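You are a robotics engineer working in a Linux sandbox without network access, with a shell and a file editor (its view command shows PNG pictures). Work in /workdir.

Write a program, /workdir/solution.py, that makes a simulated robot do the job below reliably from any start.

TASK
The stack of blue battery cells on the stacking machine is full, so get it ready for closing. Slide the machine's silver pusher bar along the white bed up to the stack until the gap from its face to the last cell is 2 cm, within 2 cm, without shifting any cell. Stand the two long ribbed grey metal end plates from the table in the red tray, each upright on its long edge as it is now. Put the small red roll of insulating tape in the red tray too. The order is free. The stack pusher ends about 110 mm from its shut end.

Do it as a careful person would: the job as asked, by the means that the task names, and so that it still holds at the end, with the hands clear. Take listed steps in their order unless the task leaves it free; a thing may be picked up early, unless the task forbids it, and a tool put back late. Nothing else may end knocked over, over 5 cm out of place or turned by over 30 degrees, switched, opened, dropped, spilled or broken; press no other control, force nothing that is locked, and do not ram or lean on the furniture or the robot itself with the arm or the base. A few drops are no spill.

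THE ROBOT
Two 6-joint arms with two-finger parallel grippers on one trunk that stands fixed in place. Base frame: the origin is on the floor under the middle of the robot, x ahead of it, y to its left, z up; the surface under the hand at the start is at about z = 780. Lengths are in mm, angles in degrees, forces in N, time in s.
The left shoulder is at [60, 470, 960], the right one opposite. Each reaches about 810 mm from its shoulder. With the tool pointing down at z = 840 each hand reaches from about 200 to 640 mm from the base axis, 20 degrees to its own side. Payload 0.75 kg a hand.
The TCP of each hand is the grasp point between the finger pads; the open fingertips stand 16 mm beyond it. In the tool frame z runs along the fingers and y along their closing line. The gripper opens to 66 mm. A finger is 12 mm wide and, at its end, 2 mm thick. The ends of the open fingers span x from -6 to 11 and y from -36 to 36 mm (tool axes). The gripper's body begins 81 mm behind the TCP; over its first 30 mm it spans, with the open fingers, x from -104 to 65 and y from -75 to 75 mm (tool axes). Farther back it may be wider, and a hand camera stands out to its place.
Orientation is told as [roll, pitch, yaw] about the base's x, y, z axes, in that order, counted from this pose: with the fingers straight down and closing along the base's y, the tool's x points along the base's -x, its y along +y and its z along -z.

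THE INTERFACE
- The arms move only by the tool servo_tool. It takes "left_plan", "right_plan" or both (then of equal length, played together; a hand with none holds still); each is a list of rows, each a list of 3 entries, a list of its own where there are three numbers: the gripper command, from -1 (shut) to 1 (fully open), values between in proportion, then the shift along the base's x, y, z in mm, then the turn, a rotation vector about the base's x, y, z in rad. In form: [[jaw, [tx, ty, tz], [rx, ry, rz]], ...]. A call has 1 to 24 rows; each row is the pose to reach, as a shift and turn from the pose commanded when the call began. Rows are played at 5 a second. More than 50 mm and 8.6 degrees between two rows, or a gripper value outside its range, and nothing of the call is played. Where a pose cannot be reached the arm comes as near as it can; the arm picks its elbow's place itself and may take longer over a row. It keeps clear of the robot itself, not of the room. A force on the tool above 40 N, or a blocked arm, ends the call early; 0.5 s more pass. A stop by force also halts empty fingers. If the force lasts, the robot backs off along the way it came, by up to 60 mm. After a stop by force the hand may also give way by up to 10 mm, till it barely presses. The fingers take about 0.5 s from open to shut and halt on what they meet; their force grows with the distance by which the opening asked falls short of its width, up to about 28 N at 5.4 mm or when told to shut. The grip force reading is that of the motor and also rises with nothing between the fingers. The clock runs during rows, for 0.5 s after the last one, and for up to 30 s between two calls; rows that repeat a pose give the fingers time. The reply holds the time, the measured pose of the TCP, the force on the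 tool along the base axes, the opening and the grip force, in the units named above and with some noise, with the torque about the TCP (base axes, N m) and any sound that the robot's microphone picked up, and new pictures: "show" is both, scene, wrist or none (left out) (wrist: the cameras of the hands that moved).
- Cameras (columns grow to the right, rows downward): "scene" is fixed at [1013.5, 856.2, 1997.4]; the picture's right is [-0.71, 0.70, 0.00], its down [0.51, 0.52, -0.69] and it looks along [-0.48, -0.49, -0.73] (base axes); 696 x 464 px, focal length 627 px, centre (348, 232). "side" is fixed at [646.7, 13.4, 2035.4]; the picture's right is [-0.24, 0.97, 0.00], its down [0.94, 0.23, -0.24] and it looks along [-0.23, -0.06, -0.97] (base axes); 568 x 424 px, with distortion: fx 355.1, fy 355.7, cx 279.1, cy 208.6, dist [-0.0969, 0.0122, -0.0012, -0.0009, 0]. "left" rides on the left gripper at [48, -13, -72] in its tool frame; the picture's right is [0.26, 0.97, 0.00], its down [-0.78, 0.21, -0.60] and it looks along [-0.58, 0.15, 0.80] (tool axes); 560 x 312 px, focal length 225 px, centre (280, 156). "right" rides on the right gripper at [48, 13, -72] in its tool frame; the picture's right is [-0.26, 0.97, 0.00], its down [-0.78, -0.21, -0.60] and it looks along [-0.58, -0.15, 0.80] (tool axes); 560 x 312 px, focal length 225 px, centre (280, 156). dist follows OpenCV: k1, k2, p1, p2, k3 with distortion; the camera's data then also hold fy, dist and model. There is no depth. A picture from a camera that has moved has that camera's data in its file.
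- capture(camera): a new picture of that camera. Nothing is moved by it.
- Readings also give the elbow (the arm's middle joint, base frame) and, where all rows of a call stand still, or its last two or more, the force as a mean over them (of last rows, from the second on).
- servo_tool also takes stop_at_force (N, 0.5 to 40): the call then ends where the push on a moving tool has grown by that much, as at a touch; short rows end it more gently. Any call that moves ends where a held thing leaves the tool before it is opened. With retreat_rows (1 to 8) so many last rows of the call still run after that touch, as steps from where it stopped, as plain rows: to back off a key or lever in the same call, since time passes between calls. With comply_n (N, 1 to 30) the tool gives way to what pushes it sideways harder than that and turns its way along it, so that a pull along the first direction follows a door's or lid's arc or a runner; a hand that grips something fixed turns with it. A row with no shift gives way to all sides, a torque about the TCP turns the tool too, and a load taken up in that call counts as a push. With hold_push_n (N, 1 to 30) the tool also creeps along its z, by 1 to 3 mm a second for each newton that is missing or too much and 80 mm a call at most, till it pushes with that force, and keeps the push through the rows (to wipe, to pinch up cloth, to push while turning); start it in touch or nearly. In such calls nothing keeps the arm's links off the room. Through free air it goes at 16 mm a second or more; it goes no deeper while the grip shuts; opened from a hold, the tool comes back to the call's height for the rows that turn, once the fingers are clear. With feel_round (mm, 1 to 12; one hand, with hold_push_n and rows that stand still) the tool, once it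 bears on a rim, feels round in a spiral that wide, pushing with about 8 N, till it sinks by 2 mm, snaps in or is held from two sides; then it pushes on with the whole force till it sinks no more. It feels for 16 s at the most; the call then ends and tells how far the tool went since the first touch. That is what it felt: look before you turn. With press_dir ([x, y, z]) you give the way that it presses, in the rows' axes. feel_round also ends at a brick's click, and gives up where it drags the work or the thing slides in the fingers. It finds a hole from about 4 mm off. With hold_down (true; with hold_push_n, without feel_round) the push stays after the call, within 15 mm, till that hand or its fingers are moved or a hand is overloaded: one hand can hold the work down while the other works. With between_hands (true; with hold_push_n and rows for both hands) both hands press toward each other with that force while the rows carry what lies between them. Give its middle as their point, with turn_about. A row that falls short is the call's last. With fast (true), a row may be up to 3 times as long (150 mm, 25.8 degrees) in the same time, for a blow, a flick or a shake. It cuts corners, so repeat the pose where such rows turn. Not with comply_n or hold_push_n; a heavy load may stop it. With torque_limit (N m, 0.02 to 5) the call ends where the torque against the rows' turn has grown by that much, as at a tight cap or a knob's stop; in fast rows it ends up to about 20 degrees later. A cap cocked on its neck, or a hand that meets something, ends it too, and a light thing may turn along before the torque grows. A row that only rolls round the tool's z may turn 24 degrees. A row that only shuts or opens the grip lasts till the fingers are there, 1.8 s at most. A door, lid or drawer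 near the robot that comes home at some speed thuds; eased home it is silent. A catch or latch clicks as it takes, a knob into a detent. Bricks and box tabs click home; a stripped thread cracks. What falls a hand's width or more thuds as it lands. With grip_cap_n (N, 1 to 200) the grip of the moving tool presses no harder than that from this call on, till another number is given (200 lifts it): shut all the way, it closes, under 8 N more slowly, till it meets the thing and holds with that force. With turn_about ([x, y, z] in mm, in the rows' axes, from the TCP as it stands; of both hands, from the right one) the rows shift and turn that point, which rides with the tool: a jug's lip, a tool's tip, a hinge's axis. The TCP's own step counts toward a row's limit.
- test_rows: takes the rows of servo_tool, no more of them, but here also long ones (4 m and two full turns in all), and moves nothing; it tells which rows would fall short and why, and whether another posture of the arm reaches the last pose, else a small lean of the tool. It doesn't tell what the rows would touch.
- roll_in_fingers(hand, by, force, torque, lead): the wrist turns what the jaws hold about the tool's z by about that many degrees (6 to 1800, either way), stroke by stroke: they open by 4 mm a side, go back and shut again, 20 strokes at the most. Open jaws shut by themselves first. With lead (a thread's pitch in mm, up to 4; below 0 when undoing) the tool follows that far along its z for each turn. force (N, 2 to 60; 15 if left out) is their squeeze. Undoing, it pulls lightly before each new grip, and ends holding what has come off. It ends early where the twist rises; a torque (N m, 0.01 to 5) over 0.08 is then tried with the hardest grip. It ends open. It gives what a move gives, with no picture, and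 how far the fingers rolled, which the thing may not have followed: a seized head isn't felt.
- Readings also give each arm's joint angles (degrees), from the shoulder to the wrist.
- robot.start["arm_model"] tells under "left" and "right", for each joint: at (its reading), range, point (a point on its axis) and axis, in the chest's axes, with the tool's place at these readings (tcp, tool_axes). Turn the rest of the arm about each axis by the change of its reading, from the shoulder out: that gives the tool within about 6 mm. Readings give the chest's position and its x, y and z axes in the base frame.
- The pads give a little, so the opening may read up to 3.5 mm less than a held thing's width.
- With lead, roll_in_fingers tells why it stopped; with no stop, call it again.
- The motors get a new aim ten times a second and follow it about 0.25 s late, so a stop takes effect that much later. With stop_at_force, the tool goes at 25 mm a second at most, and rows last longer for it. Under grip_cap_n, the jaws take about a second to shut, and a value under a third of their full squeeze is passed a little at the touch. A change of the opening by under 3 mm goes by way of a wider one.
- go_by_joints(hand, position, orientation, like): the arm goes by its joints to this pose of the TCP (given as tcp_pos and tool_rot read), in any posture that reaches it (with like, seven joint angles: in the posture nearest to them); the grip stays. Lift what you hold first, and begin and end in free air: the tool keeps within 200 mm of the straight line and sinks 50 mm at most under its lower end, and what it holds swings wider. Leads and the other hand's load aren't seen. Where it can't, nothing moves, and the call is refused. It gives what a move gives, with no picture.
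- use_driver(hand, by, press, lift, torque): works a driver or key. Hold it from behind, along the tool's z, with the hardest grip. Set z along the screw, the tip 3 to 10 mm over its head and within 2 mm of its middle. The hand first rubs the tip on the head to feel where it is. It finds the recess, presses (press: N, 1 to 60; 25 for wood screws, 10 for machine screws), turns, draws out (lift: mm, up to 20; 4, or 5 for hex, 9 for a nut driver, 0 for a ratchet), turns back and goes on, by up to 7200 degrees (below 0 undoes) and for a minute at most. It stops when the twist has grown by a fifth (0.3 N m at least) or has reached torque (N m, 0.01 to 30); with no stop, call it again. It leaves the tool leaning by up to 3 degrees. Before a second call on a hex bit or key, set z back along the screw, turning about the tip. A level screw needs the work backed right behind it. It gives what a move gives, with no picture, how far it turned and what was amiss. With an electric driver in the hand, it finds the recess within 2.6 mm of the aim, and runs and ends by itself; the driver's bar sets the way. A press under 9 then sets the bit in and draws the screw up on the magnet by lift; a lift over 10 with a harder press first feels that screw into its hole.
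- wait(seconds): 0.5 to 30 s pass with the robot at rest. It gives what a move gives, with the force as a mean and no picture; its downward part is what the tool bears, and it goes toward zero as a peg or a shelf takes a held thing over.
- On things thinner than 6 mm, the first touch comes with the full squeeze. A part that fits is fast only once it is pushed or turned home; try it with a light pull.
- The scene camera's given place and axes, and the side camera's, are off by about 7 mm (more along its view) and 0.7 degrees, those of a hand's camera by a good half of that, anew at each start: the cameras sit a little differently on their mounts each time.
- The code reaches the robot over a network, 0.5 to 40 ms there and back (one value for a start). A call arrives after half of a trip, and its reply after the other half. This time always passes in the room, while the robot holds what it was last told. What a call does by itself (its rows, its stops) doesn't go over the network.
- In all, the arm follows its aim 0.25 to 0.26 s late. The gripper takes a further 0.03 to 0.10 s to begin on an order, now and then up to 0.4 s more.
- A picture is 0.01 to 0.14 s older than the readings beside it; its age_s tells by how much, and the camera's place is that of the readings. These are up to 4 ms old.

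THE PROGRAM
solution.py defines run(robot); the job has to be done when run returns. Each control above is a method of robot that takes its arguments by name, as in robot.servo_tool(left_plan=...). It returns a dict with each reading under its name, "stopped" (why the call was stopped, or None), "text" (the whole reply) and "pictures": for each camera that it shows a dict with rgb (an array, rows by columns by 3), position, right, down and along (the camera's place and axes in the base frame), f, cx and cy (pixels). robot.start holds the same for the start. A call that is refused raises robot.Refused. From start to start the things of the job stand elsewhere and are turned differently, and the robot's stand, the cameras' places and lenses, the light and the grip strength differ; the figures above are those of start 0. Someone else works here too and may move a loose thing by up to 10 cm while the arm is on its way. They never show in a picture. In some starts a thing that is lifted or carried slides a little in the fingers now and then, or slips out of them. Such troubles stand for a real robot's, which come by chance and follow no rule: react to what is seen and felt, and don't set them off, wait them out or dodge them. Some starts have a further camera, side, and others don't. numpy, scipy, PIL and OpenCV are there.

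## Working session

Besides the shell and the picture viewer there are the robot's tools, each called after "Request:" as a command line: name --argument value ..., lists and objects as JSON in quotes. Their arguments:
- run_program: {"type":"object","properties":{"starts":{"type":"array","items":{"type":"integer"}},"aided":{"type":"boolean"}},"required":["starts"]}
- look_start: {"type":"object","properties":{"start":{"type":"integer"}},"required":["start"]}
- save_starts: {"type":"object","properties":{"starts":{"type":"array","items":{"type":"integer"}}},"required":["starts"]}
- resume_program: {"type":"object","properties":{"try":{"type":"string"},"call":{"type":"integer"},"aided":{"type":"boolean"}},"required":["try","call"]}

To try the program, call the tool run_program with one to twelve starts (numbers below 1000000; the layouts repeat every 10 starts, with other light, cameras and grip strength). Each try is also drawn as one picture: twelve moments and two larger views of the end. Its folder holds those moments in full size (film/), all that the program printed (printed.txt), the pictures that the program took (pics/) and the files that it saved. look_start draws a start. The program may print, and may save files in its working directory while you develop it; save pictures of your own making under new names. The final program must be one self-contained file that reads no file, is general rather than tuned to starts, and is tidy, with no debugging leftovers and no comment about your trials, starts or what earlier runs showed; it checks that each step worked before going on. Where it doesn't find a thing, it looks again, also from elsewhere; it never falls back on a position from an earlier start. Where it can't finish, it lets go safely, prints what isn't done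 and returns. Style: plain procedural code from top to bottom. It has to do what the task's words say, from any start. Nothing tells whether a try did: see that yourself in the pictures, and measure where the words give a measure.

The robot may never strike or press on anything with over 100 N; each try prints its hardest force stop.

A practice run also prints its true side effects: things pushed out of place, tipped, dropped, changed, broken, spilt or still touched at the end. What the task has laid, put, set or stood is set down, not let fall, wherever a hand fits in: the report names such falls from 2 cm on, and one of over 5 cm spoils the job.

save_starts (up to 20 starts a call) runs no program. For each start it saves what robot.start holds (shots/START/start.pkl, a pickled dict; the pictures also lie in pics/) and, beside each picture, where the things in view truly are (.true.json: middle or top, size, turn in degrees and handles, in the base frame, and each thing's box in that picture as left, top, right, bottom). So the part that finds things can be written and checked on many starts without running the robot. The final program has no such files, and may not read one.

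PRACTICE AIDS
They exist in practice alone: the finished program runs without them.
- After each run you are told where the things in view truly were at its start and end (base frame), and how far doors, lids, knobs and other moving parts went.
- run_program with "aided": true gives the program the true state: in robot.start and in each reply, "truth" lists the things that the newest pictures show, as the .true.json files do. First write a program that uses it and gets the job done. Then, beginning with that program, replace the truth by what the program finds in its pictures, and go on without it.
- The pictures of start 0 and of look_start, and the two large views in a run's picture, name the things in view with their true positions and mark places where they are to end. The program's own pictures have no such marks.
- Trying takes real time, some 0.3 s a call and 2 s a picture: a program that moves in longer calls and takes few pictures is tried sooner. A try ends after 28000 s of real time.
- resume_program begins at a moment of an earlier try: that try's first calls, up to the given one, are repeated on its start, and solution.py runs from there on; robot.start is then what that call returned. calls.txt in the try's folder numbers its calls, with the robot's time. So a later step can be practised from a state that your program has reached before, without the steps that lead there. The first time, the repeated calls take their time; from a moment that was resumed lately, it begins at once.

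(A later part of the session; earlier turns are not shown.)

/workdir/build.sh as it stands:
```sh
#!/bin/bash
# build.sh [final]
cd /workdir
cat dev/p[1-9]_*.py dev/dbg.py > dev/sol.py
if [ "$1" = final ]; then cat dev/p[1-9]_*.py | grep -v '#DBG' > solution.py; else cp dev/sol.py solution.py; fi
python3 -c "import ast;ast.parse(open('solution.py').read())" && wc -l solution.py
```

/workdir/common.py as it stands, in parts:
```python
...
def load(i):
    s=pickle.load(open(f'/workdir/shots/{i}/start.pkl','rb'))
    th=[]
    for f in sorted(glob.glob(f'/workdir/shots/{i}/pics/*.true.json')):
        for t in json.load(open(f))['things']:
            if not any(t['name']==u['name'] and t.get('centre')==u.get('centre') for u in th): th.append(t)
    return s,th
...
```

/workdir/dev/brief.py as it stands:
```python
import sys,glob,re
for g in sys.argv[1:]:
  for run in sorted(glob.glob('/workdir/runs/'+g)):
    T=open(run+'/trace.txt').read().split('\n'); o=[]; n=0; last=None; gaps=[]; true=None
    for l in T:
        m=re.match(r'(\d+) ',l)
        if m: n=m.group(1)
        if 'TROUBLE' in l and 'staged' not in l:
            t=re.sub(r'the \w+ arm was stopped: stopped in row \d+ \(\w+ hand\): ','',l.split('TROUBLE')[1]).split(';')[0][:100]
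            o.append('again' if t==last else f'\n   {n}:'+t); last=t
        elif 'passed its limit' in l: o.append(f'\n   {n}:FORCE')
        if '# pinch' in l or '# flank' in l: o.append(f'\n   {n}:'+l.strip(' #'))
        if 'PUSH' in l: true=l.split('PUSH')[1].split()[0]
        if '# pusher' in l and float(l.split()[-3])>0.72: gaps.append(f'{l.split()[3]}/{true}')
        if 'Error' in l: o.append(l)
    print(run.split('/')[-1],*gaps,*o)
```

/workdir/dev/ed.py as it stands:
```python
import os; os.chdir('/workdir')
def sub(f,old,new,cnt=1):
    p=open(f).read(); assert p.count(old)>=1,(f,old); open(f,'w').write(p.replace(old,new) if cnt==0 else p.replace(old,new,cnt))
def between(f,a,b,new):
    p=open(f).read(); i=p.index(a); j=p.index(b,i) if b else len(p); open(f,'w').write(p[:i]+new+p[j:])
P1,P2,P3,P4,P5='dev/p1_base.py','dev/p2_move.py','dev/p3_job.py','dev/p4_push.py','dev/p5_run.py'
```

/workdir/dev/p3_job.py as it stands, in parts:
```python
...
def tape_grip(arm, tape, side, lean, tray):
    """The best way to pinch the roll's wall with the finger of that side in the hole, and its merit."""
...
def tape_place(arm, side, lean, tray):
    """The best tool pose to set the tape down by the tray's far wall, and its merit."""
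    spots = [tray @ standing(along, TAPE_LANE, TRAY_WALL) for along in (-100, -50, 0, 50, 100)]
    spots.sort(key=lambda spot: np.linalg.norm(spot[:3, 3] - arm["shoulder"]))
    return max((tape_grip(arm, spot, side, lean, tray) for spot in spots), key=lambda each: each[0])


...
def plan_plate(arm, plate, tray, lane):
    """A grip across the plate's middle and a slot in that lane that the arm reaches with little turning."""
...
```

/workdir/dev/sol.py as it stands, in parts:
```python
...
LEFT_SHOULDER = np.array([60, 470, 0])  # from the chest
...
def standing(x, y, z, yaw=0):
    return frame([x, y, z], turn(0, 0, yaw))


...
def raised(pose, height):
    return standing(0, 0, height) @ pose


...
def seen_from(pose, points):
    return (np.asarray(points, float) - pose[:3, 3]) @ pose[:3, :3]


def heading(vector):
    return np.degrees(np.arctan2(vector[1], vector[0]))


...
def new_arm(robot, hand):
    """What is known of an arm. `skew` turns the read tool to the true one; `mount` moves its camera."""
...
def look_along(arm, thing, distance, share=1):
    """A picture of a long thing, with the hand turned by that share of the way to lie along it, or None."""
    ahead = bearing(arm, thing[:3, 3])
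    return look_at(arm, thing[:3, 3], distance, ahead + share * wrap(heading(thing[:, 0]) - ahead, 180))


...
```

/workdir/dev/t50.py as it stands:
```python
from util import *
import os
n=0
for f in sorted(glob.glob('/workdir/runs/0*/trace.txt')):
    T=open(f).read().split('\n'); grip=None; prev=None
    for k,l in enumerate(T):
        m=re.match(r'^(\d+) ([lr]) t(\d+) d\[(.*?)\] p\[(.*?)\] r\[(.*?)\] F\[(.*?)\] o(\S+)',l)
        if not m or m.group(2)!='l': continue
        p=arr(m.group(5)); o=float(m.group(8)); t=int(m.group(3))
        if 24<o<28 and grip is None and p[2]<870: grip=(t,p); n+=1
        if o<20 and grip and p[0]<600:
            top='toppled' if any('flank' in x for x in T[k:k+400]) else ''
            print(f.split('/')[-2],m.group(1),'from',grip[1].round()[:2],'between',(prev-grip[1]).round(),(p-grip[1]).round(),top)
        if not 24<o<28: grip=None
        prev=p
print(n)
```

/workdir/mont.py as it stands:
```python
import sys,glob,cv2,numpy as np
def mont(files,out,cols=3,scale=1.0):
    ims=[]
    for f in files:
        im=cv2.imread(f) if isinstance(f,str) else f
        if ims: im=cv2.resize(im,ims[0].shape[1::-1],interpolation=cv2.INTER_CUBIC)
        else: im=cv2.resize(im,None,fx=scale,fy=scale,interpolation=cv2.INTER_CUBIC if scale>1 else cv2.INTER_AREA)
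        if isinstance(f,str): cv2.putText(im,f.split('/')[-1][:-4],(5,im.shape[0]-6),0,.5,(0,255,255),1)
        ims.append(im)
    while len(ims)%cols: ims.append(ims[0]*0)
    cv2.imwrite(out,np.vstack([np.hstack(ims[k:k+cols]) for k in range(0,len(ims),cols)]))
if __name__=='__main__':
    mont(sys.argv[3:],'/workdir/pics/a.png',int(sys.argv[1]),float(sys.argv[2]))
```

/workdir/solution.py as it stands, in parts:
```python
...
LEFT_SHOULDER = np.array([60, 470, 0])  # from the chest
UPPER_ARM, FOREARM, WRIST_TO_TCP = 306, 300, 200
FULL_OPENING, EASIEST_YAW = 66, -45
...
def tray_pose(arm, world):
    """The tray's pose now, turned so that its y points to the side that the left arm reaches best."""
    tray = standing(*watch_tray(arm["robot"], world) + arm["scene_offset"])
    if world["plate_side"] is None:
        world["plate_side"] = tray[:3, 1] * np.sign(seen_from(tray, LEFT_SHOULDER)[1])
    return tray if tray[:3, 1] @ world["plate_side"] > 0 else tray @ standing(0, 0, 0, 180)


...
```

Request:
run_program --starts '[28,398,409,413,503,1202,1203]'

```text
start 28: the program ran to its end; ended at 293 s after 263 calls; force stops 0; side effects: none; picture: runs/037_start28/film.png
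truly, at the start (base frame, mm): stack pusher middle [788.0, 301.0, 899.0], slid to -150.0 (shut 90.0, open -500.0); ribbed end plate middle [274.0, 424.0, 816.0], turned 8.0 degrees; reject tray middle [387.0, 65.0, 805.0], turned -156.0 degrees; ribbed end plate middle [353.0, 400.0, 816.0], turned 0.0 degrees; insulating tape middle [265.0, -142.0, 789.0], turned 1.0 degrees; busbar middle [425.0, 563.0, 787.0], turned -87.0 degrees; busbar middle [473.0, 563.0, 787.0], turned -91.0 degrees; busbar middle [425.0, 619.0, 787.0], turned -93.0 degrees; busbar tray middle [450.0, 620.0, 790.0], turned -90.0 degrees; busbar middle [473.0, 619.0, 787.0], turned -94.0 degrees; stack press button middle [560.0, -485.0, 832.0], slid to -0.0 (shut 0.0, open 5.0); pusher back button middle [560.0, -430.0, 832.0], slid to -0.0 (shut 0.0, open 5.0); cell call button middle [560.0, -540.0, 832.0], slid to -0.0 (shut 0.0, open 5.0); clamp switch middle [560.0, -608.0, 838.0], turned to -45.0 degrees (shut -45.0, open 45.0); busbar middle [425.0, 675.0, 787.0], turned -94.0 degrees
truly, at the end (base frame, mm): stack pusher middle [788.0, 175.0, 899.0], slid to -24.0 (shut 90.0, open -500.0); ribbed end plate middle [358.0, 123.0, 820.0], turned -63.0 degrees; reject tray middle [386.0, 63.0, 805.0], turned -156.0 degrees; ribbed end plate middle [382.0, 74.0, 820.0], turned -64.0 degrees; insulating tape middle [313.0, -26.0, 793.0], turned -26.0 degrees; pusher back button middle [560.0, -430.0, 832.0], slid to -0.0 (shut 0.0, open 5.0); busbar middle [425.0, 563.0, 787.0], turned -87.0 degrees; stack press button middle [560.0, -485.0, 832.0], slid to -0.0 (shut 0.0, open 5.0); cell call button middle [560.0, -540.0, 832.0], slid to -0.0 (shut 0.0, open 5.0); busbar middle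 [473.0, 563.0, 787.0], turned -91.0 degrees; busbar middle [425.0, 619.0, 787.0], turned -93.0 degrees; clamp switch middle [560.0, -608.0, 838.0], turned to -45.0 degrees (shut -45.0, open 45.0); busbar tray middle [450.0, 620.0, 790.0], turned -90.0 degrees; busbar middle [473.0, 619.0, 787.0], turned -94.0 degrees; busbar middle [425.0, 675.0, 787.0], turned -94.0 degrees; main switch middle [325.0, -807.0, 852.0], turned to 0.0 degrees (shut -90.0, open 0.0)
truly, parts that move: stack pusher slides from 90 (shut) to -500 (open) mm: -150 at the start, -150.1 to -24 on the way, -24 at the end; stack press button slides from 0 (shut) to 5 (open) mm: -0 at the start, -0 to -0 on the way, -0 at the end; pusher back button slides from 0 (shut) to 5 (open) mm: -0 at the start, -0 to -0 on the way, -0 at the end; cell call button slides from 0 (shut) to 5 (open) mm: -0 at the start, -0 to -0 on the way, -0 at the end; clamp switch turns from -45 (shut) to 45 (open) degrees: -45 at the start, -45 to -45 on the way, -45 at the end; middle cupboard right door turns from 0 (shut) to 110 (open) degrees: 0 at the start, 0 to 0 on the way, 0 at the end; middle cupboard left door turns from 0 (shut) to 110 (open) degrees: 0 at the start, 0 to 0 on the way, 0 at the end; main switch turns from -90 (shut) to 0 (open) degrees: 0 at the start, 0 to 0 on the way, 0 at the end

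start 398: the program ran to its end; ended at 260 s after 234 calls; force stops 0; side effects: none; picture: runs/037_start398/film.png
truly, at the start (base frame, mm): stack pusher middle [788.0, 301.0, 899.0], slid to -150.0 (shut 90.0, open -500.0); ribbed end plate middle [274.0, 424.0, 816.0], turned 8.0 degrees; reject tray middle [387.0, 65.0, 805.0], turned -156.0 degrees; ribbed end plate middle [353.0, 400.0, 816.0], turned 0.0 degrees; insulating tape middle [265.0, -142.0, 789.0], turned 1.0 degrees; busbar middle [425.0, 563.0, 787.0], turned -87.0 degrees; busbar middle [473.0, 563.0, 787.0], turned -91.0 degrees; busbar middle [425.0, 619.0, 787.0], turned -93.0 degrees; busbar tray middle [450.0, 620.0, 790.0], turned -90.0 degrees; busbar middle [473.0, 619.0, 787.0], turned -94.0 degrees; stack press button middle [560.0, -485.0, 832.0], slid to -0.0 (shut 0.0, open 5.0); pusher back button middle [560.0, -430.0, 832.0], slid to -0.0 (shut 0.0, open 5.0); cell call button middle [560.0, -540.0, 832.0], slid to -0.0 (shut 0.0, open 5.0); clamp switch middle [560.0, -608.0, 838.0], turned to -45.0 degrees (shut -45.0, open 45.0); busbar middle [425.0, 675.0, 787.0], turned -94.0 degrees; busbar middle [473.0, 675.0, 787.0], turned -89.0 degrees
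truly, at the end (base frame, mm): stack pusher middle [788.0, 174.0, 899.0], slid to -22.7 (shut 90.0, open -500.0); ribbed end plate middle [368.0, 114.0, 820.0], turned -63.0 degrees; reject tray middle [387.0, 65.0, 805.0], turned -156.0 degrees; ribbed end plate middle [387.0, 69.0, 820.0], turned -63.0 degrees; insulating tape middle [318.0, -26.0, 793.0], turned -26.0 degrees; busbar middle [425.0, 563.0, 787.0], turned -87.0 degrees; pusher back button middle [560.0, -430.0, 832.0], slid to -0.0 (shut 0.0, open 5.0); stack press button middle [560.0, -485.0, 832.0], slid to -0.0 (shut 0.0, open 5.0); busbar middle [473.0, 563.0, 787.0], turned -91.0 degrees; cell call button middle [560.0, -540.0, 832.0], slid to -0.0 (shut 0.0, open 5.0); busbar middle [425.0, 619.0, 787.0], turned -93.0 degrees; busbar tray middle [450.0, 620.0, 790.0], turned -90.0 degrees; busbar middle [473.0, 619.0, 787.0], turned -94.0 degrees; clamp switch middle [560.0, -608.0, 838.0], turned to -45.0 degrees (shut -45.0, open 45.0); busbar middle [425.0, 675.0, 787.0], turned -94.0 degrees; busbar middle [473.0, 675.0, 787.0], turned -89.0 degrees
truly, parts that move: stack pusher slides from 90 (shut) to -500 (open) mm: -150 at the start, -150.2 to -22.7 on the way, -22.7 at the end; stack press button slides from 0 (shut) to 5 (open) mm: -0 at the start, -0 to -0 on the way, -0 at the end; pusher back button slides from 0 (shut) to 5 (open) mm: -0 at the start, -0 to -0 on the way, -0 at the end; cell call button slides from 0 (shut) to 5 (open) mm: -0 at the start, -0 to -0 on the way, -0 at the end; clamp switch turns from -45 (shut) to 45 (open) degrees: -45 at the start, -45 to -45 on the way, -45 at the end; middle cupboard right door turns from 0 (shut) to 110 (open) degrees: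 0 at the start, 0 to 0 on the way, 0 at the end; middle cupboard left door turns from 0 (shut) to 110 (open) degrees: 0 at the start, 0 to 0 on the way, 0 at the end; hold-down clamp slides from 0 (shut) to 10 (open) mm: -0 at the start, -0 to -0 on the way, -0 at the end

start 409: the program ran to its end; ended at 272 s after 244 calls; force stops 0; side effects: none; picture: runs/037_start409/film.png
truly, at the start (base frame, mm): stack pusher middle [788.0, 301.0, 899.0], slid to -150.0 (shut 90.0, open -500.0); ribbed end plate middle [274.0, 387.0, 816.0], turned -177.0 degrees; reject tray middle [404.0, 22.0, 805.0], turned 19.0 degrees; ribbed end plate middle [354.0, 354.0, 816.0], turned -11.0 degrees; insulating tape middle [367.0, -217.0, 789.0], turned 77.0 degrees; stack press button middle [560.0, -485.0, 832.0], slid to -0.0 (shut 0.0, open 5.0); pusher back button middle [560.0, -430.0, 832.0], slid to -0.0 (shut 0.0, open 5.0); cell call button middle [560.0, -540.0, 832.0], slid to -0.0 (shut 0.0, open 5.0); clamp switch middle [560.0, -608.0, 838.0], turned to -45.0 degrees (shut -45.0, open 45.0)
truly, at the end (base frame, mm): stack pusher middle [788.0, 172.0, 899.0], slid to -20.8 (shut 90.0, open -500.0); ribbed end plate middle [380.0, 90.0, 820.0], turned 108.0 degrees; reject tray middle [404.0, 22.0, 805.0], turned 19.0 degrees; ribbed end plate middle [398.0, 38.0, 820.0], turned -72.0 degrees; insulating tape middle [327.0, -58.0, 793.0], turned 69.0 degrees; busbar middle [425.0, 563.0, 787.0], turned -87.0 degrees; pusher back button middle [560.0, -430.0, 832.0], slid to -0.0 (shut 0.0, open 5.0); busbar middle [473.0, 563.0, 787.0], turned -91.0 degrees; stack press button middle [560.0, -485.0, 832.0], slid to -0.0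 (shut 0.0, open 5.0); busbar middle [425.0, 619.0, 787.0], turned -93.0 degrees; cell call button middle [560.0, -540.0, 832.0], slid to -0.0 (shut 0.0, open 5.0); busbar tray middle [450.0, 620.0, 790.0], turned -90.0 degrees; busbar middle [473.0, 619.0, 787.0], turned -94.0 degrees; clamp switch middle [560.0, -608.0, 838.0], turned to -45.0 degrees (shut -45.0, open 45.0); busbar middle [425.0, 675.0, 787.0], turned -94.0 degrees; busbar middle [473.0, 675.0, 787.0], turned -89.0 degrees
truly, parts that move: stack pusher slides from 90 (shut) to -500 (open) mm: -150 at the start, -150.1 to -20.8 on the way, -20.8 at the end; stack press button slides from 0 (shut) to 5 (open) mm: -0 at the start, -0 to -0 on the way, -0 at the end; pusher back button slides from 0 (shut) to 5 (open) mm: -0 at the start, -0 to -0 on the way, -0 at the end; cell call button slides from 0 (shut) to 5 (open) mm: -0 at the start, -0 to -0 on the way, -0 at the end; clamp switch turns from -45 (shut) to 45 (open) degrees: -45 at the start, -45 to -45 on the way, -45 at the end; middle cupboard left door turns from 0 (shut) to 110 (open) degrees: 0 at the start, 0 to 0 on the way, 0 at the end; hold-down clamp slides from 0 (shut) to 10 (open) mm: -0 at the start, -0 to -0 on the way, -0 at the end

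start 413: the program ran to its end; ended at 269 s after 233 calls; force stops 0; side effects: none; picture: runs/037_start413/film.png
truly, at the start (base frame, mm): stack pusher middle [788.0, 301.0, 899.0], slid to -150.0 (shut 90.0, open -500.0); ribbed end plate middle [283.0, 400.0, 816.0], turned 0.0 degrees; reject tray middle [393.0, 94.0, 805.0], turned -171.0 degrees; ribbed end plate middle [441.0, 383.0, 816.0], turned -140.0 degrees; insulating tape middle [361.0, -123.0, 789.0], turned -130.0 degrees; busbar middle [425.0, 563.0, 787.0], turned -87.0 degrees; busbar middle [473.0, 563.0, 787.0], turned -91.0 degrees; busbar middle [425.0, 619.0, 787.0], turned -93.0 degrees; stack press button middle [560.0, -485.0, 832.0], slid to -0.0 (shut 0.0, open 5.0); pusher back button middle [560.0, -430.0, 832.0], slid to -0.0 (shut 0.0, open 5.0); cell call button middle [560.0, -540.0, 832.0], slid to -0.0 (shut 0.0, open 5.0); busbar tray middle [450.0, 620.0, 790.0], turned -90.0 degrees; busbar middle [473.0, 619.0, 787.0], turned -94.0 degrees; clamp switch middle [560.0, -608.0, 838.0], turned to -45.0 degrees (shut -45.0, open 45.0)
truly, at the end (base frame, mm): stack pusher middle [788.0, 177.0, 899.0], slid to -26.2 (shut 90.0, open -500.0); ribbed end plate middle [380.0, 159.0, 820.0], turned 98.0 degrees; reject tray middle [393.0, 94.0, 805.0], turned -172.0 degrees; ribbed end plate middle [391.0, 103.0, 820.0], turned -82.0 degrees; insulating tape middle [298.0, 33.0, 793.0], turned -81.0 degrees; busbar middle [425.0, 563.0, 787.0], turned -87.0 degrees; pusher back button middle [560.0, -430.0, 832.0], slid to -0.0 (shut 0.0, open 5.0); stack press button middle [560.0, -485.0, 832.0], slid to -0.0 (shut 0.0, open 5.0); busbar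 middle [473.0, 563.0, 787.0], turned -91.0 degrees; busbar middle [425.0, 619.0, 787.0], turned -93.0 degrees; cell call button middle [560.0, -540.0, 832.0], slid to -0.0 (shut 0.0, open 5.0); busbar tray middle [450.0, 620.0, 790.0], turned -90.0 degrees; busbar middle [473.0, 619.0, 787.0], turned -94.0 degrees; clamp switch middle [560.0, -608.0, 838.0], turned to -45.0 degrees (shut -45.0, open 45.0); busbar middle [425.0, 675.0, 787.0], turned -94.0 degrees; busbar middle [473.0, 675.0, 787.0], turned -89.0 degrees
truly, parts that move: stack pusher slides from 90 (shut) to -500 (open) mm: -150 at the start, -150.1 to -26.2 on the way, -26.2 at the end; stack press button slides from 0 (shut) to 5 (open) mm: -0 at the start, -0 to -0 on the way, -0 at the end; pusher back button slides from 0 (shut) to 5 (open) mm: -0 at the start, -0 to -0 on the way, -0 at the end; cell call button slides from 0 (shut) to 5 (open) mm: -0 at the start, -0 to -0 on the way, -0 at the end; clamp switch turns from -45 (shut) to 45 (open) degrees: -45 at the start, -45 to -45 on the way, -45 at the end; hold-down clamp slides from 0 (shut) to 10 (open) mm: -0 at the start, -0 to -0 on the way, -0 at the end

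start 503: the program ran to its end; ended at 262 s after 227 calls; force stops 0; side effects: none; picture: runs/037_start503/film.png
truly, at the start (base frame, mm): stack pusher middle [788.0, 301.0, 899.0], slid to -150.0 (shut 90.0, open -500.0); ribbed end plate middle [283.0, 400.0, 816.0], turned 0.0 degrees; reject tray middle [393.0, 94.0, 805.0], turned -171.0 degrees; ribbed end plate middle [441.0, 383.0, 816.0], turned -140.0 degrees; insulating tape middle [361.0, -123.0, 789.0], turned -130.0 degrees; stack press button middle [560.0, -485.0, 832.0], slid to -0.0 (shut 0.0, open 5.0); pusher back button middle [560.0, -430.0, 832.0], slid to -0.0 (shut 0.0, open 5.0); cell call button middle [560.0, -540.0, 832.0], slid to -0.0 (shut 0.0, open 5.0); clamp switch middle [560.0, -608.0, 838.0], turned to -45.0 degrees (shut -45.0, open 45.0)
truly, at the end (base frame, mm): stack pusher middle [788.0, 173.0, 899.0], slid to -21.6 (shut 90.0, open -500.0); ribbed end plate middle [380.0, 159.0, 820.0], turned 98.0 degrees; reject tray middle [393.0, 94.0, 805.0], turned -172.0 degrees; ribbed end plate middle [389.0, 103.0, 820.0], turned -82.0 degrees; insulating tape middle [348.0, 38.0, 793.0], turned -85.0 degrees; busbar middle [425.0, 563.0, 787.0], turned -87.0 degrees; pusher back button middle [560.0, -430.0, 832.0], slid to -0.0 (shut 0.0, open 5.0); stack press button middle [560.0, -485.0, 832.0], slid to -0.0 (shut 0.0, open 5.0); busbar middle [473.0, 563.0, 787.0], turned -91.0 degrees; cell call button middle [560.0, -540.0, 832.0], slid to -0.0 (shut 0.0, open 5.0); busbar middle [425.0, 619.0, 787.0], turned -93.0 degrees; busbar tray middle [450.0, 620.0, 790.0], turned -90.0 degrees; clamp switch middle [560.0, -608.0, 838.0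], turned to -45.0 degrees (shut -45.0, open 45.0); busbar middle [473.0, 619.0, 787.0], turned -94.0 degrees; busbar middle [425.0, 675.0, 787.0], turned -94.0 degrees; busbar middle [473.0, 675.0, 787.0], turned -89.0 degrees
truly, parts that move: stack pusher slides from 90 (shut) to -500 (open) mm: -150 at the start, -150 to -21.6 on the way, -21.6 at the end; stack press button slides from 0 (shut) to 5 (open) mm: -0 at the start, -0 to -0 on the way, -0 at the end; pusher back button slides from 0 (shut) to 5 (open) mm: -0 at the start, -0 to -0 on the way, -0 at the end; cell call button slides from 0 (shut) to 5 (open) mm: -0 at the start, -0 to -0 on the way, -0 at the end; clamp switch turns from -45 (shut) to 45 (open) degrees: -45 at the start, -45 to -45 on the way, -45 at the end; middle cupboard left door turns from 0 (shut) to 110 (open) degrees: 0 at the start, 0 to 0 on the way, 0 at the end; hold-down clamp slides from 0 (shut) to 10 (open) mm: -0 at the start, -0 to -0 on the way, -0 at the end

start 1202: the program ran to its end; ended at 307 s after 268 calls; force stops 0; side effects: none; picture: runs/037_start1202/film.png
truly, at the start (base frame, mm): stack pusher middle [788.0, 301.0, 899.0], slid to -150.0 (shut 90.0, open -500.0); ribbed end plate middle [283.0, 400.0, 816.0], turned 0.0 degrees; reject tray middle [345.0, 70.0, 805.0], turned -90.0 degrees; ribbed end plate middle [336.0, 416.0, 816.0], turned 174.0 degrees; insulating tape middle [355.0, -207.0, 789.0], turned 117.0 degrees; stack press button middle [560.0, -485.0, 832.0], slid to -0.0 (shut 0.0, open 5.0); pusher back button middle [560.0, -430.0, 832.0], slid to -0.0 (shut 0.0, open 5.0); cell call button middle [560.0, -540.0, 832.0], slid to -0.0 (shut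 0.0, open 5.0); clamp switch middle [560.0, -608.0, 838.0], turned to -45.0 degrees (shut -45.0, open 45.0)
truly, at the end (base frame, mm): stack pusher middle [788.0, 171.0, 899.0], slid to -19.7 (shut 90.0, open -500.0); ribbed end plate middle [277.0, 66.0, 820.0], turned -1.0 degrees; reject tray middle [345.0, 70.0, 805.0], turned -90.0 degrees; ribbed end plate middle [334.0, 68.0, 820.0], turned 179.0 degrees; insulating tape middle [399.0, -30.0, 793.0], turned 170.0 degrees; busbar middle [425.0, 563.0, 787.0], turned -87.0 degrees; pusher back button middle [560.0, -430.0, 832.0], slid to -0.0 (shut 0.0, open 5.0); busbar middle [473.0, 563.0, 787.0], turned -91.0 degrees; stack press button middle [560.0, -485.0, 832.0], slid to -0.0 (shut 0.0, open 5.0); busbar middle [425.0, 619.0, 787.0], turned -93.0 degrees; busbar tray middle [450.0, 620.0, 790.0], turned -90.0 degrees; cell call button middle [560.0, -540.0, 832.0], slid to -0.0 (shut 0.0, open 5.0); busbar middle [473.0, 619.0, 787.0], turned -94.0 degrees; busbar middle [425.0, 675.0, 787.0], turned -94.0 degrees; clamp switch middle [560.0, -608.0, 838.0], turned to -45.0 degrees (shut -45.0, open 45.0); busbar middle [473.0, 675.0, 787.0], turned -89.0 degrees
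truly, parts that move: stack pusher slides from 90 (shut) to -500 (open) mm: -150 at the start, -150 to -19.7 on the way, -19.7 at the end; stack press button slides from 0 (shut) to 5 (open) mm: -0 at the start, -0 to -0 on the way, -0 at the end; pusher back button slides from 0 (shut) to 5 (open) mm: -0 at the start, -0 to -0 on the way, -0 at the end; cell call button slides from 0 (shut) to 5 (open) mm: -0 at the start, -0 to -0 on the way, -0 at the end; clamp switch turns from -45 (shut) to 45 (open) degrees: -45 at the start, -45 to -45 on the way, -45 at the end; hold-down clamp slides from 0 (shut) to 10 (open) mm: -0 at the start, -0 to -0 on the way, -0 at the end

start 1203: the program ran to its end; ended at 273 s after 241 calls; force stops 0; side effects: none; picture: runs/037_start1203/film.png
truly, at the start (base frame, mm): stack pusher middle [788.0, 301.0, 899.0], slid to -150.0 (shut 90.0, open -500.0); ribbed end plate middle [283.0, 400.0, 816.0], turned 0.0 degrees; reject tray middle [393.0, 94.0, 805.0], turned -171.0 degrees; ribbed end plate middle [441.0, 383.0, 816.0], turned -140.0 degrees; insulating tape middle [361.0, -123.0, 789.0], turned -130.0 degrees; stack press button middle [560.0, -485.0, 832.0], slid to -0.0 (shut 0.0, open 5.0); pusher back button middle [560.0, -430.0, 832.0], slid to -0.0 (shut 0.0, open 5.0); cell call button middle [560.0, -540.0, 832.0], slid to -0.0 (shut 0.0, open 5.0); clamp switch middle [560.0, -608.0, 838.0], turned to -45.0 degrees (shut -45.0, open 45.0)
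truly, at the end (base frame, mm): stack pusher middle [788.0, 169.0, 899.0], slid to -18.3 (shut 90.0, open -500.0); ribbed end plate middle [380.0, 159.0, 820.0], turned 98.0 degrees; reject tray middle [393.0, 93.0, 805.0], turned -171.0 degrees; ribbed end plate middle [389.0, 102.0, 820.0], turned -82.0 degrees; insulating tape middle [351.0, 30.0, 793.0], turned -82.0 degrees; busbar middle [425.0, 563.0, 787.0], turned -87.0 degrees; pusher back button middle [560.0, -430.0, 832.0], slid to -0.0 (shut 0.0, open 5.0); busbar middle [473.0, 563.0, 787.0], turned -91.0 degrees; stack press button middle [560.0, -485.0, 832.0], slid to -0.0 (shut 0.0, open 5.0); busbar middle [425.0, 619.0, 787.0], turned -93.0 degrees; cell call button middle [560.0, -540.0, 832.0], slid to -0.0 (shut 0.0, open 5.0); busbar tray middle [450.0, 620.0, 790.0], turned -90.0 degrees; busbar middle [473.0, 619.0, 787.0], turned -94.0 degrees; clamp switch middle [560.0, -608.0, 838.0], turned to -45.0 degrees (shut -45.0, open 45.0); busbar middle [425.0, 675.0, 787.0], turned -94.0 degrees; busbar middle [473.0, 675.0, 787.0], turned -89.0 degrees
truly, parts that move: stack pusher slides from 90 (shut) to -500 (open) mm: -150 at the start, -150 to -18.3 on the way, -18.3 at the end; stack press button slides from 0 (shut) to 5 (open) mm: -0 at the start, -0 to -0 on the way, -0 at the end; pusher back button slides from 0 (shut) to 5 (open) mm: -0 at the start, -0 to -0 on the way, -0 at the end; cell call button slides from 0 (shut) to 5 (open) mm: -0 at the start, -0 to -0 on the way, -0 at the end; clamp switch turns from -45 (shut) to 45 (open) degrees: -45 at the start, -45 to -45 on the way, -45 at the end; hold-down clamp slides from 0 (shut) to 10 (open) mm: -0 at the start,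 -0 to -0 on the way, -0 at the end
```

```bash
cd /workdir/dev; python3 brief.py '037_*'; python3 t50.py | grep 037; cat ../runs/037_*/printed.txt
```

```text
037_start1202 150.5/None 79.1/None 19.4/None 
   11: stow_tape the tape has moved 
   88: stow_plate the held thing left the tool
037_start1203 152.9/None 77.3/None 19.5/None
037_start28 153.0/None 82.6/None 26.0/None 
   142: stow_plate the held thing left the tool
037_start398 153.7/None 82.0/None 25.4/None
037_start409 149.7/None 78.9/None 21.3/None
037_start413 151.9/None 94.4/None 26.9/None 
   205: close_pusher the held thing left the tool
037_start503 154.3/None 79.4/None 21.5/None
037_start1202 87 from [336. 412.] between [ 1.  1. 34.] [43.  2. 42.] 
037_start28 142 from [276. 424.] between [ 0. -0. 29.] [79.  2. 37.] 
```

```bash
cd /workdir/runs; awk '/^192 /{p=1} p{print} /^211 /{exit}' 037_start413/trace.txt | cut -c1-210; grep -l 'close_pusher.*held thing' 0*/trace.txt
```

```text
192 l t212 d[0 0 0] p[679.5 304 952.3] r[-7.7 -47.6 9.5] F[-5  2  1] o5.4
193 l t213 d[0 0 0] p[679 303.6 951.3] r[-7.5 -47.6 9.1] F[ 5 -3  4] o11.4
194 l t214 d[-3 -12 0] p[677.9 300.5 951.0] r[-7 -47.7 8.2] F[4 0 3] o11.7
195 l t215 d[-4 -12 0] p[676.9 299.6 949.2] r[-6.1 -47.7 7.3] F[1 8 2] o12.5
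196 l t216 d[-4 -12 0] p[676.6 299.3 948.8] r[-6 -47.7 7.3] F[-7 16  0] o12.7
197 l t217 d[-4 -12 0] p[674.8 294.8 948.2] r[-5.4 -47.5 6.0] F[ 1 14  0] o13.1
198 l t218 d[-4 -12 0] p[671 282.4 947.7] r[-5.5 -47.6 5.3] F[ 6 14  1] o13.0
199 l t220 d[-5 -12 0] p[667.1 271.1 947.1] r[-5.2 -47.4 3.9] F[-1 17 -2] o11.3
200 l t221 d[-5 -12 0] p[663.3 258.1 947.5] r[-5.4 -47.7 2.9] F[13  9  2] o13.7
201 l t223 d[-5 -12 0] p[658.2 244.8 947.5] r[-4.9 -47.6 1.0] F[-5 17  0] o13.5
202 l t224 d[-3 -7 0] p[658.5 246.4 947.1] r[-5.2 -47.4 1.4] F[ 0 -1  1] o9.4 !stopped in row 1 (left hand): the held thing left the tool; the commanded pose is now the measured one
203 l t225 d[0 -0 0] p[657.9 245.6 947.4] r[-4.9 -47.4 1.2] F[-8  6 -2] o11.9
204 l t226 d[0 0 0] p[657.9 245.3 947.4] r[-4.9 -47.4 1.0] F[ 0 -1  1] o15.6
205 l t227 d[-15 0 80.0] p[646.3 243.9 1007.2] r[-4 -45.9 0.30] F[ 2 -1 -8] o15.9
   # TROUBLE close_pusher the left arm was stopped: stopped in row 1 (left hand): the held thing left the tool; the commanded pose is now the measured one
206 l t229 d[-164 -115 68.0] p[482.7 131.1 1104.8] r[-3.8 -23.9 -8.8] F[-15  14 -11] o66.1
207 l t230 d[0 0 0] p[482.2 130.5 1105.6] r[-3.8 -23.8 -8.8] F[-16  16 -12] o66.1 PIC
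   # stack [0.00 -54.0 -3.0] 0.76 [949.8 76.7 872.8 0.09 0.31 -0.32 -0.77] 0.95 1.00
   # pusher [0.06 94.4 4.3] 1.00 0.89 1.00
208 l t234 d[190 118 -70.0] p[668 248.7 1027.7] r[-7.1 -47.7 8.2] F[-17   8  -3] o66.1
209 l t235 d[17 1 -18.0] p[684.2 248 1010.8] r[-7.2 -48 8.4] F[-20   9  -2] o66.1
210 l t236 d[1 2 -20.0] p[686.3 248.2 997.7] r[-7.7 -48.5 8.6] F[ 2 -2  6] o66.1
211 l t238 d[-1 1 -25.0] p[685.5 249.1 973.1] r[-7.7 -48.6 8.6] F[ 3 -2  5] o66.1
031_start1103/trace.txt
037_start413/trace.txt
```

```bash
cd /workdir/dev; grep -l 'random\|rng' t*.py; ls; cat util.py | head -50
```

```text
t45.py
brief.py
cal.pkl
calres.pkl
dbg.py
e.py
ed.py
fing.py
fits.pkl
lib0.py
mounts.npy
moved.py
mposes.npy
p1_base.py
p2_move.py
p3_job.py
p4_push.py
p5_run.py
sol.py
t1.py
t10.py
t11.py
t12.py
t13.py
t14.py
t15.py
t16.py
t17.py
t18.py
t19.py
t2.py
t20.py
t21.py
t22.py
t23.py
t24.py
t25.py
t26.py
t27.py
t28.py
t3.py
t30.py
t31.py
t32.py
t33.py
t34.py
t35.py
t4.py
t40.py
t41.py
t42.py
t43.py
t44.py
t45.py
t46.py
t47.py
t48.py
t49.py
t5.py
t50.py
t6.py
t7.py
t8.py
t9.py
tr.sh
util.py
v1.py
x1.py
x2.py
x3.py
x4.py
x5.py
import sys; sys.path[:0]=['/workdir','/workdir/dev']
from common import rlog
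from mont import mont
import sol, numpy as np, cv2, re, glob
from sol import *
def arr(s): return np.array([float(x) for x in s.split()])
_C={}
_A={}
def armat(run,i,hand='left'):
    L,T=lines(run)
    c=[k for k in before(T,'calibrate '+hand,hand[0])+(before(T,'tray [') if hand=='left' else []) if k<=i]
    key=(run,hand,max(c))
    if key not in _A:
        a=fresh(L,hand); seen=arr(re.findall(r'scene tray \[(.*?)\]',T)[0])
        for k in sorted(c)[::-1]:
            a['reply']=L[k]
            if a['mount'] is None: calibrate_mount(a)
            if calibrate_on_tray(a,seen): break
        _A[key]=a; sol._TXT.clear()
    return dict(_A[key],reply=L[i])
def zoom(v,box,s):
    x0,y0,x1,y1=box
    im=cv2.resize(v['rgb'][y0:y1,x0:x1,::-1],None,fx=s,fy=s,interpolation=cv2.INTER_CUBIC)
    return im, (lambda P: ((project(v,np.array(P,float))+0.5-[x0,y0])*s))
def seg(im,f,edges,col=(0,255,255)):
    for a,b in f(edges): cv2.line(im,tuple(a.round().astype(int).tolist()),tuple(b.round().astype(int).tolist()),col,1)
def truth_of(r,name): return [u for u in r.get('truth',[]) if u['name']==name]
def lines(run):
    if run not in _C: _C[run]=(rlog(run),open(f'/workdir/runs/{run}/trace.txt').read())
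    return _C[run]
def before(T,tag,hand='l'):
    out=[];last=None
    for l in T.split('\n'):
        m=re.match(r'(\d+) %s .*PIC'%hand,l)
        if m: last=int(m.group(1))
        if l.startswith('   # '+tag): out.append(last)
    return out
def fresh(L,hand='left'):
    class R: start=L[0]
    a=new_arm(R,hand); calibrate_mount(a); return a
```

```bash
cd /workdir/dev; cat t45.py; timeout 500 python3 t45.py 2>&1 | tail -30
```

```text
from util import *
import os,util
from multiprocessing import Pool
cv2.setNumThreads(1)
def one(run):
    L,T=lines(run); util._C.clear(); rng=np.random.default_rng(1)
    caps=[r for r in L[1:] if 'scene' in (r.get('pictures') or {})]
    class R:
        def capture(s,camera): return s.r
    r=R(); w={'scene_tray':None}; counts=[]; errs=[]
    if not caps: return run,[],[]
    r.r=caps[0]; first=watch_tray(r,w)
    for c in caps[1:]:
        r.r=c; watch_tray(r,{'scene_tray':first}); counts.append(sol.tray_has_moved.count)
        a=rng.uniform(0,6.28); d=rng.uniform(10,100); off=np.array([d*np.cos(a),d*np.sin(a),0,rng.uniform(-15,15)])
        errs.append(np.linalg.norm((watch_tray(r,{'scene_tray':first+off})-first)[:2]))
    return run,counts,errs
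runs=[r.split('/')[-1] for r in sorted(glob.glob('/workdir/runs/0*')) if r.split('/')[-1][:3] in('015','025','030')]
for run,c,e in Pool(2).map(one,runs,1): print(run,len(c),sorted(c)[-3:],np.sort(e)[-4:])
015_start321 23 [np.int64(0), np.int64(0), np.int64(0)] [0.5 0.5 0.6 0.7]
015_start332 36 [np.int64(0), np.int64(0), np.int64(0)] [1.  1.  1.2 1.4]
015_start343 20 [np.int64(0), np.int64(0), np.int64(0)] [ 0.6  0.8  0.8 11.7]
015_start354 24 [np.int64(0), np.int64(0), np.int64(0)] [1.6 2.2 2.2 2.3]
015_start365 21 [np.int64(0), np.int64(0), np.int64(0)] [0.4 0.7 0.8 0.9]
015_start376 27 [np.int64(0), np.int64(0), np.int64(0)] [0.6 0.6 0.9 0.9]
015_start387 22 [np.int64(0), np.int64(0), np.int64(0)] [0.7 0.8 0.8 0.8]
015_start398 31 [np.int64(0), np.int64(0), np.int64(4)] [ 1.   1.4 18.2 19. ]
015_start409 28 [np.int64(0), np.int64(0), np.int64(0)] [0.5 0.5 0.6 0.7]
015_start413 23 [np.int64(0), np.int64(0), np.int64(0)] [1.3 5.7 6.7 6.8]
025_start610 24 [np.int64(0), np.int64(0), np.int64(0)] [0.6 0.8 0.8 0.9]
025_start621 20 [np.int64(0), np.int64(0), np.int64(0)] [0.8 0.9 1.  7.2]
025_start632 20 [np.int64(0), np.int64(0), np.int64(0)] [1.2 1.3 1.4 1.9]
025_start643 36 [np.int64(0), np.int64(0), np.int64(0)] [0.5 4.4 4.4 4.5]
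025_start654 24 [np.int64(0), np.int64(0), np.int64(0)] [3.7 3.7 3.8 3.9]
025_start665 29 [np.int64(0), np.int64(0), np.int64(0)] [0.7 0.9 1.1 1.2]
025_start676 25 [np.int64(0), np.int64(0), np.int64(0)] [0.4 2.1 2.1 2.2]
025_start687 22 [np.int64(0), np.int64(0), np.int64(0)] [1.1 1.1 1.2 1.6]
025_start698 20 [np.int64(0), np.int64(0), np.int64(0)] [0.6 0.6 0.9 1. ]
025_start709 23 [np.int64(0), np.int64(0), np.int64(0)] [0.6 0.7 0.7 0.8]
030_start1000 24 [np.int64(0), np.int64(0), np.int64(0)] [0.5 0.5 0.6 0.6]
030_start1011 20 [np.int64(0), np.int64(0), np.int64(0)] [0.5 0.5 0.5 0.7]
030_start1022 33 [np.int64(0), np.int64(0), np.int64(0)] [ 1.4 11.8 17.3 17.3]
030_start1033 21 [np.int64(0), np.int64(0), np.int64(0)] [0.6 0.7 0.7 1.3]
030_start1044 22 [np.int64(0), np.int64(0), np.int64(0)] [0.8 1.6 1.6 1.6]
030_start1055 21 [np.int64(0), np.int64(0), np.int64(22)] [0.9 0.9 0.9 0.9]
030_start1066 22 [np.int64(0), np.int64(0), np.int64(0)] [0.6 2.  2.1 2.1]
030_start1077 22 [np.int64(0), np.int64(0), np.int64(0)] [0.5 2.9 2.9 3. ]
030_start1088 20 [np.int64(0), np.int64(0), np.int64(0)] [1.2 1.4 1.4 1.8]
030_start1099 23 [np.int64(0), np.int64(0), np.int64(0)] [2.  2.  2.  2.1]
```

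```bash
cd /workdir/dev; cat > t51.py <<'E'
from util import *
import pickle, collections
from multiprocessing import Pool
S=pickle.load(open(sorted(glob.glob('/workdir/shots/*/start.pkl'))[0],'rb'))
class R: start=S
sol.travel=lambda a,p: None
sol.look=lambda a: True
def one(seed):
    rng=np.random.default_rng(seed); out=[]
    L,Rt=new_arm(R,'left'),new_arm(R,'right')
    for a in (L,Rt): a['skew']=rng.normal(0,[2.5,2.5,1]); a['table']=780
    yaw=rng.uniform(-35,35) if rng.random()<0.6 else rng.uniform(0,180)
    ext=165*abs(np.cos(np.radians(yaw)))+100*abs(np.sin(np.radians(yaw)))
    x=rng.uniform(min(345,200+ext),max(420,590-ext)); y=rng.uniform(-10,150)
    tray=standing(x,y,780,yaw)
    if seen_from(tray,LEFT_SHOULDER)[1]<0: tray=tray@standing(0,0,0,180)
    for a in (L,Rt):
        if not any(look_along(a,raised(tray,50),d,s) for s,d in ((1, 240), (0, 240), (0.6, 270), (-0.3, 210), (1.3, 210))): out.append('look '+a['hand'])
    tape=standing(rng.uniform(260,470),rng.uniform(-300,-60),780)
    if max(tape_grip(Rt,tape,s,l,tray)[0]+tape_place(Rt,s,l,tray)[0] for s in (1,-1) for l in (0,10,20,30))==-np.inf: out.append('tape')
    for lane in (10,66):
        plate=standing(rng.uniform(265,460),rng.uniform(330,520),780,90+rng.uniform(-40,40)+180*rng.integers(2))
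        try: plan_plate(L,plate,tray,lane)
        except Trouble: out.append(f'plate{lane} {plate[:2,3].round()} {heading(plate[:,0]):.0f}')
    return (round(x),round(y),round(yaw)),out
res=Pool(2).map(one,range(400))
bad=[r for r in res if r[1]]
print(len(bad),'of',len(res))
for r in bad[:40]: print(r)
E
timeout 560 python3 t51.py
```

```text
5 of 400
((386, 140, 131), ['tape'])
((420, 113, 124), ['tape'])
((409, 148, 127), ['tape'])
((383, 140, 120), ['tape'])
((413, 107, 121), ['tape'])
```

```bash
cd /workdir/dev; for ref in "tray[:3,1]@[-1,2,0]" "tray[:3,1]@[-1,3,0]" "seen_from(tray,LEFT_SHOULDER)[1]"; do echo "$ref"; python3 - "$ref" <<'E' > t52.py
import sys
s=open('t51.py').read().replace("seen_from(tray,LEFT_SHOULDER)[1]",sys.argv[1]).replace("yaw=rng.uniform(-35,35) if rng.random()<0.6 else rng.uniform(0,180)","yaw=rng.uniform(95,145)").replace('range(400)','range(200)').replace('bad[:40]','bad[:8]')
print(s)
E
timeout 180 python3 t52.py; done
```

```text
tray[:3,1]@[-1,2,0]
6 of 200
((435, 145, 95), ['tape'])
((458, 135, 100), ['tape'])
((395, 137, 114), ['tape'])
((459, 150, 101), ['tape'])
((415, 137, 114), ['tape'])
((436, 128, 110), ['tape'])
tray[:3,1]@[-1,3,0]
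3 of 200
((435, 145, 95), ['tape'])
((458, 135, 100), ['tape'])
((459, 150, 101), ['tape'])
seen_from(tray,LEFT_SHOULDER)[1]
17 of 200
((423, 115, 118), ['tape'])
((418, 120, 118), ['tape'])
((397, 150, 136), ['tape'])
((355, 138, 128), ['tape'])
((411, 122, 121), ['tape'])
((382, 135, 117), ['tape'])
((435, 145, 95), ['tape'])
((403, 109, 127), ['tape'])
```

```bash
cd /workdir/dev; python3 - <<'E'
from ed import *
sub(P2,'np.sign(seen_from(tray, LEFT_SHOULDER)[1])','np.sign(tray[:3, 1] @ TOWARD_LEFT_ARM)')
sub(P1,'UPPER_ARM, FOREARM','TOWARD_LEFT_ARM = np.array([-1, 3, 0])  # from the middle of the table\nUPPER_ARM, FOREARM')
E
cd /workdir; ./build.sh final; awk 'length>117{print FILENAME": "FNR": "length}' solution.py; grep -n 'trace\|dbg\|DBG\|pickle\|open(\|truth' solution.py; python3 -m pyflakes solution.py 2>&1 | head; python3 - <<'E'
import ast,re
s=open('/workdir/solution.py').read(); t=ast.parse(s)
names=[n.name for n in t.body if isinstance(n,ast.FunctionDef)]+[x.id for n in t.body if isinstance(n,ast.Assign) for x in ast.walk(n.targets[0]) if isinstance(x,ast.Name)]
print('unused:',[n for n in names if len(re.findall(r'\b'+n+r'\b',s))<2])
print('triple blanks:',s.count('\n\n\n\n'), repr(s[-60:]))
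E
sed -i 's/seen_from(tray,LEFT_SHOULDER)\[1\]/tray[:3,1]@TOWARD_LEFT_ARM/' dev/t51.py; cd dev; timeout 400 python3 t51.py
```

```text
1107 solution.py
python3.13: No module named pyflakes
unused: ['run']
triple blanks: 0 '\'it could not be confirmed\'}).")\n        attempt(park, arm)\n'
0 of 400
```

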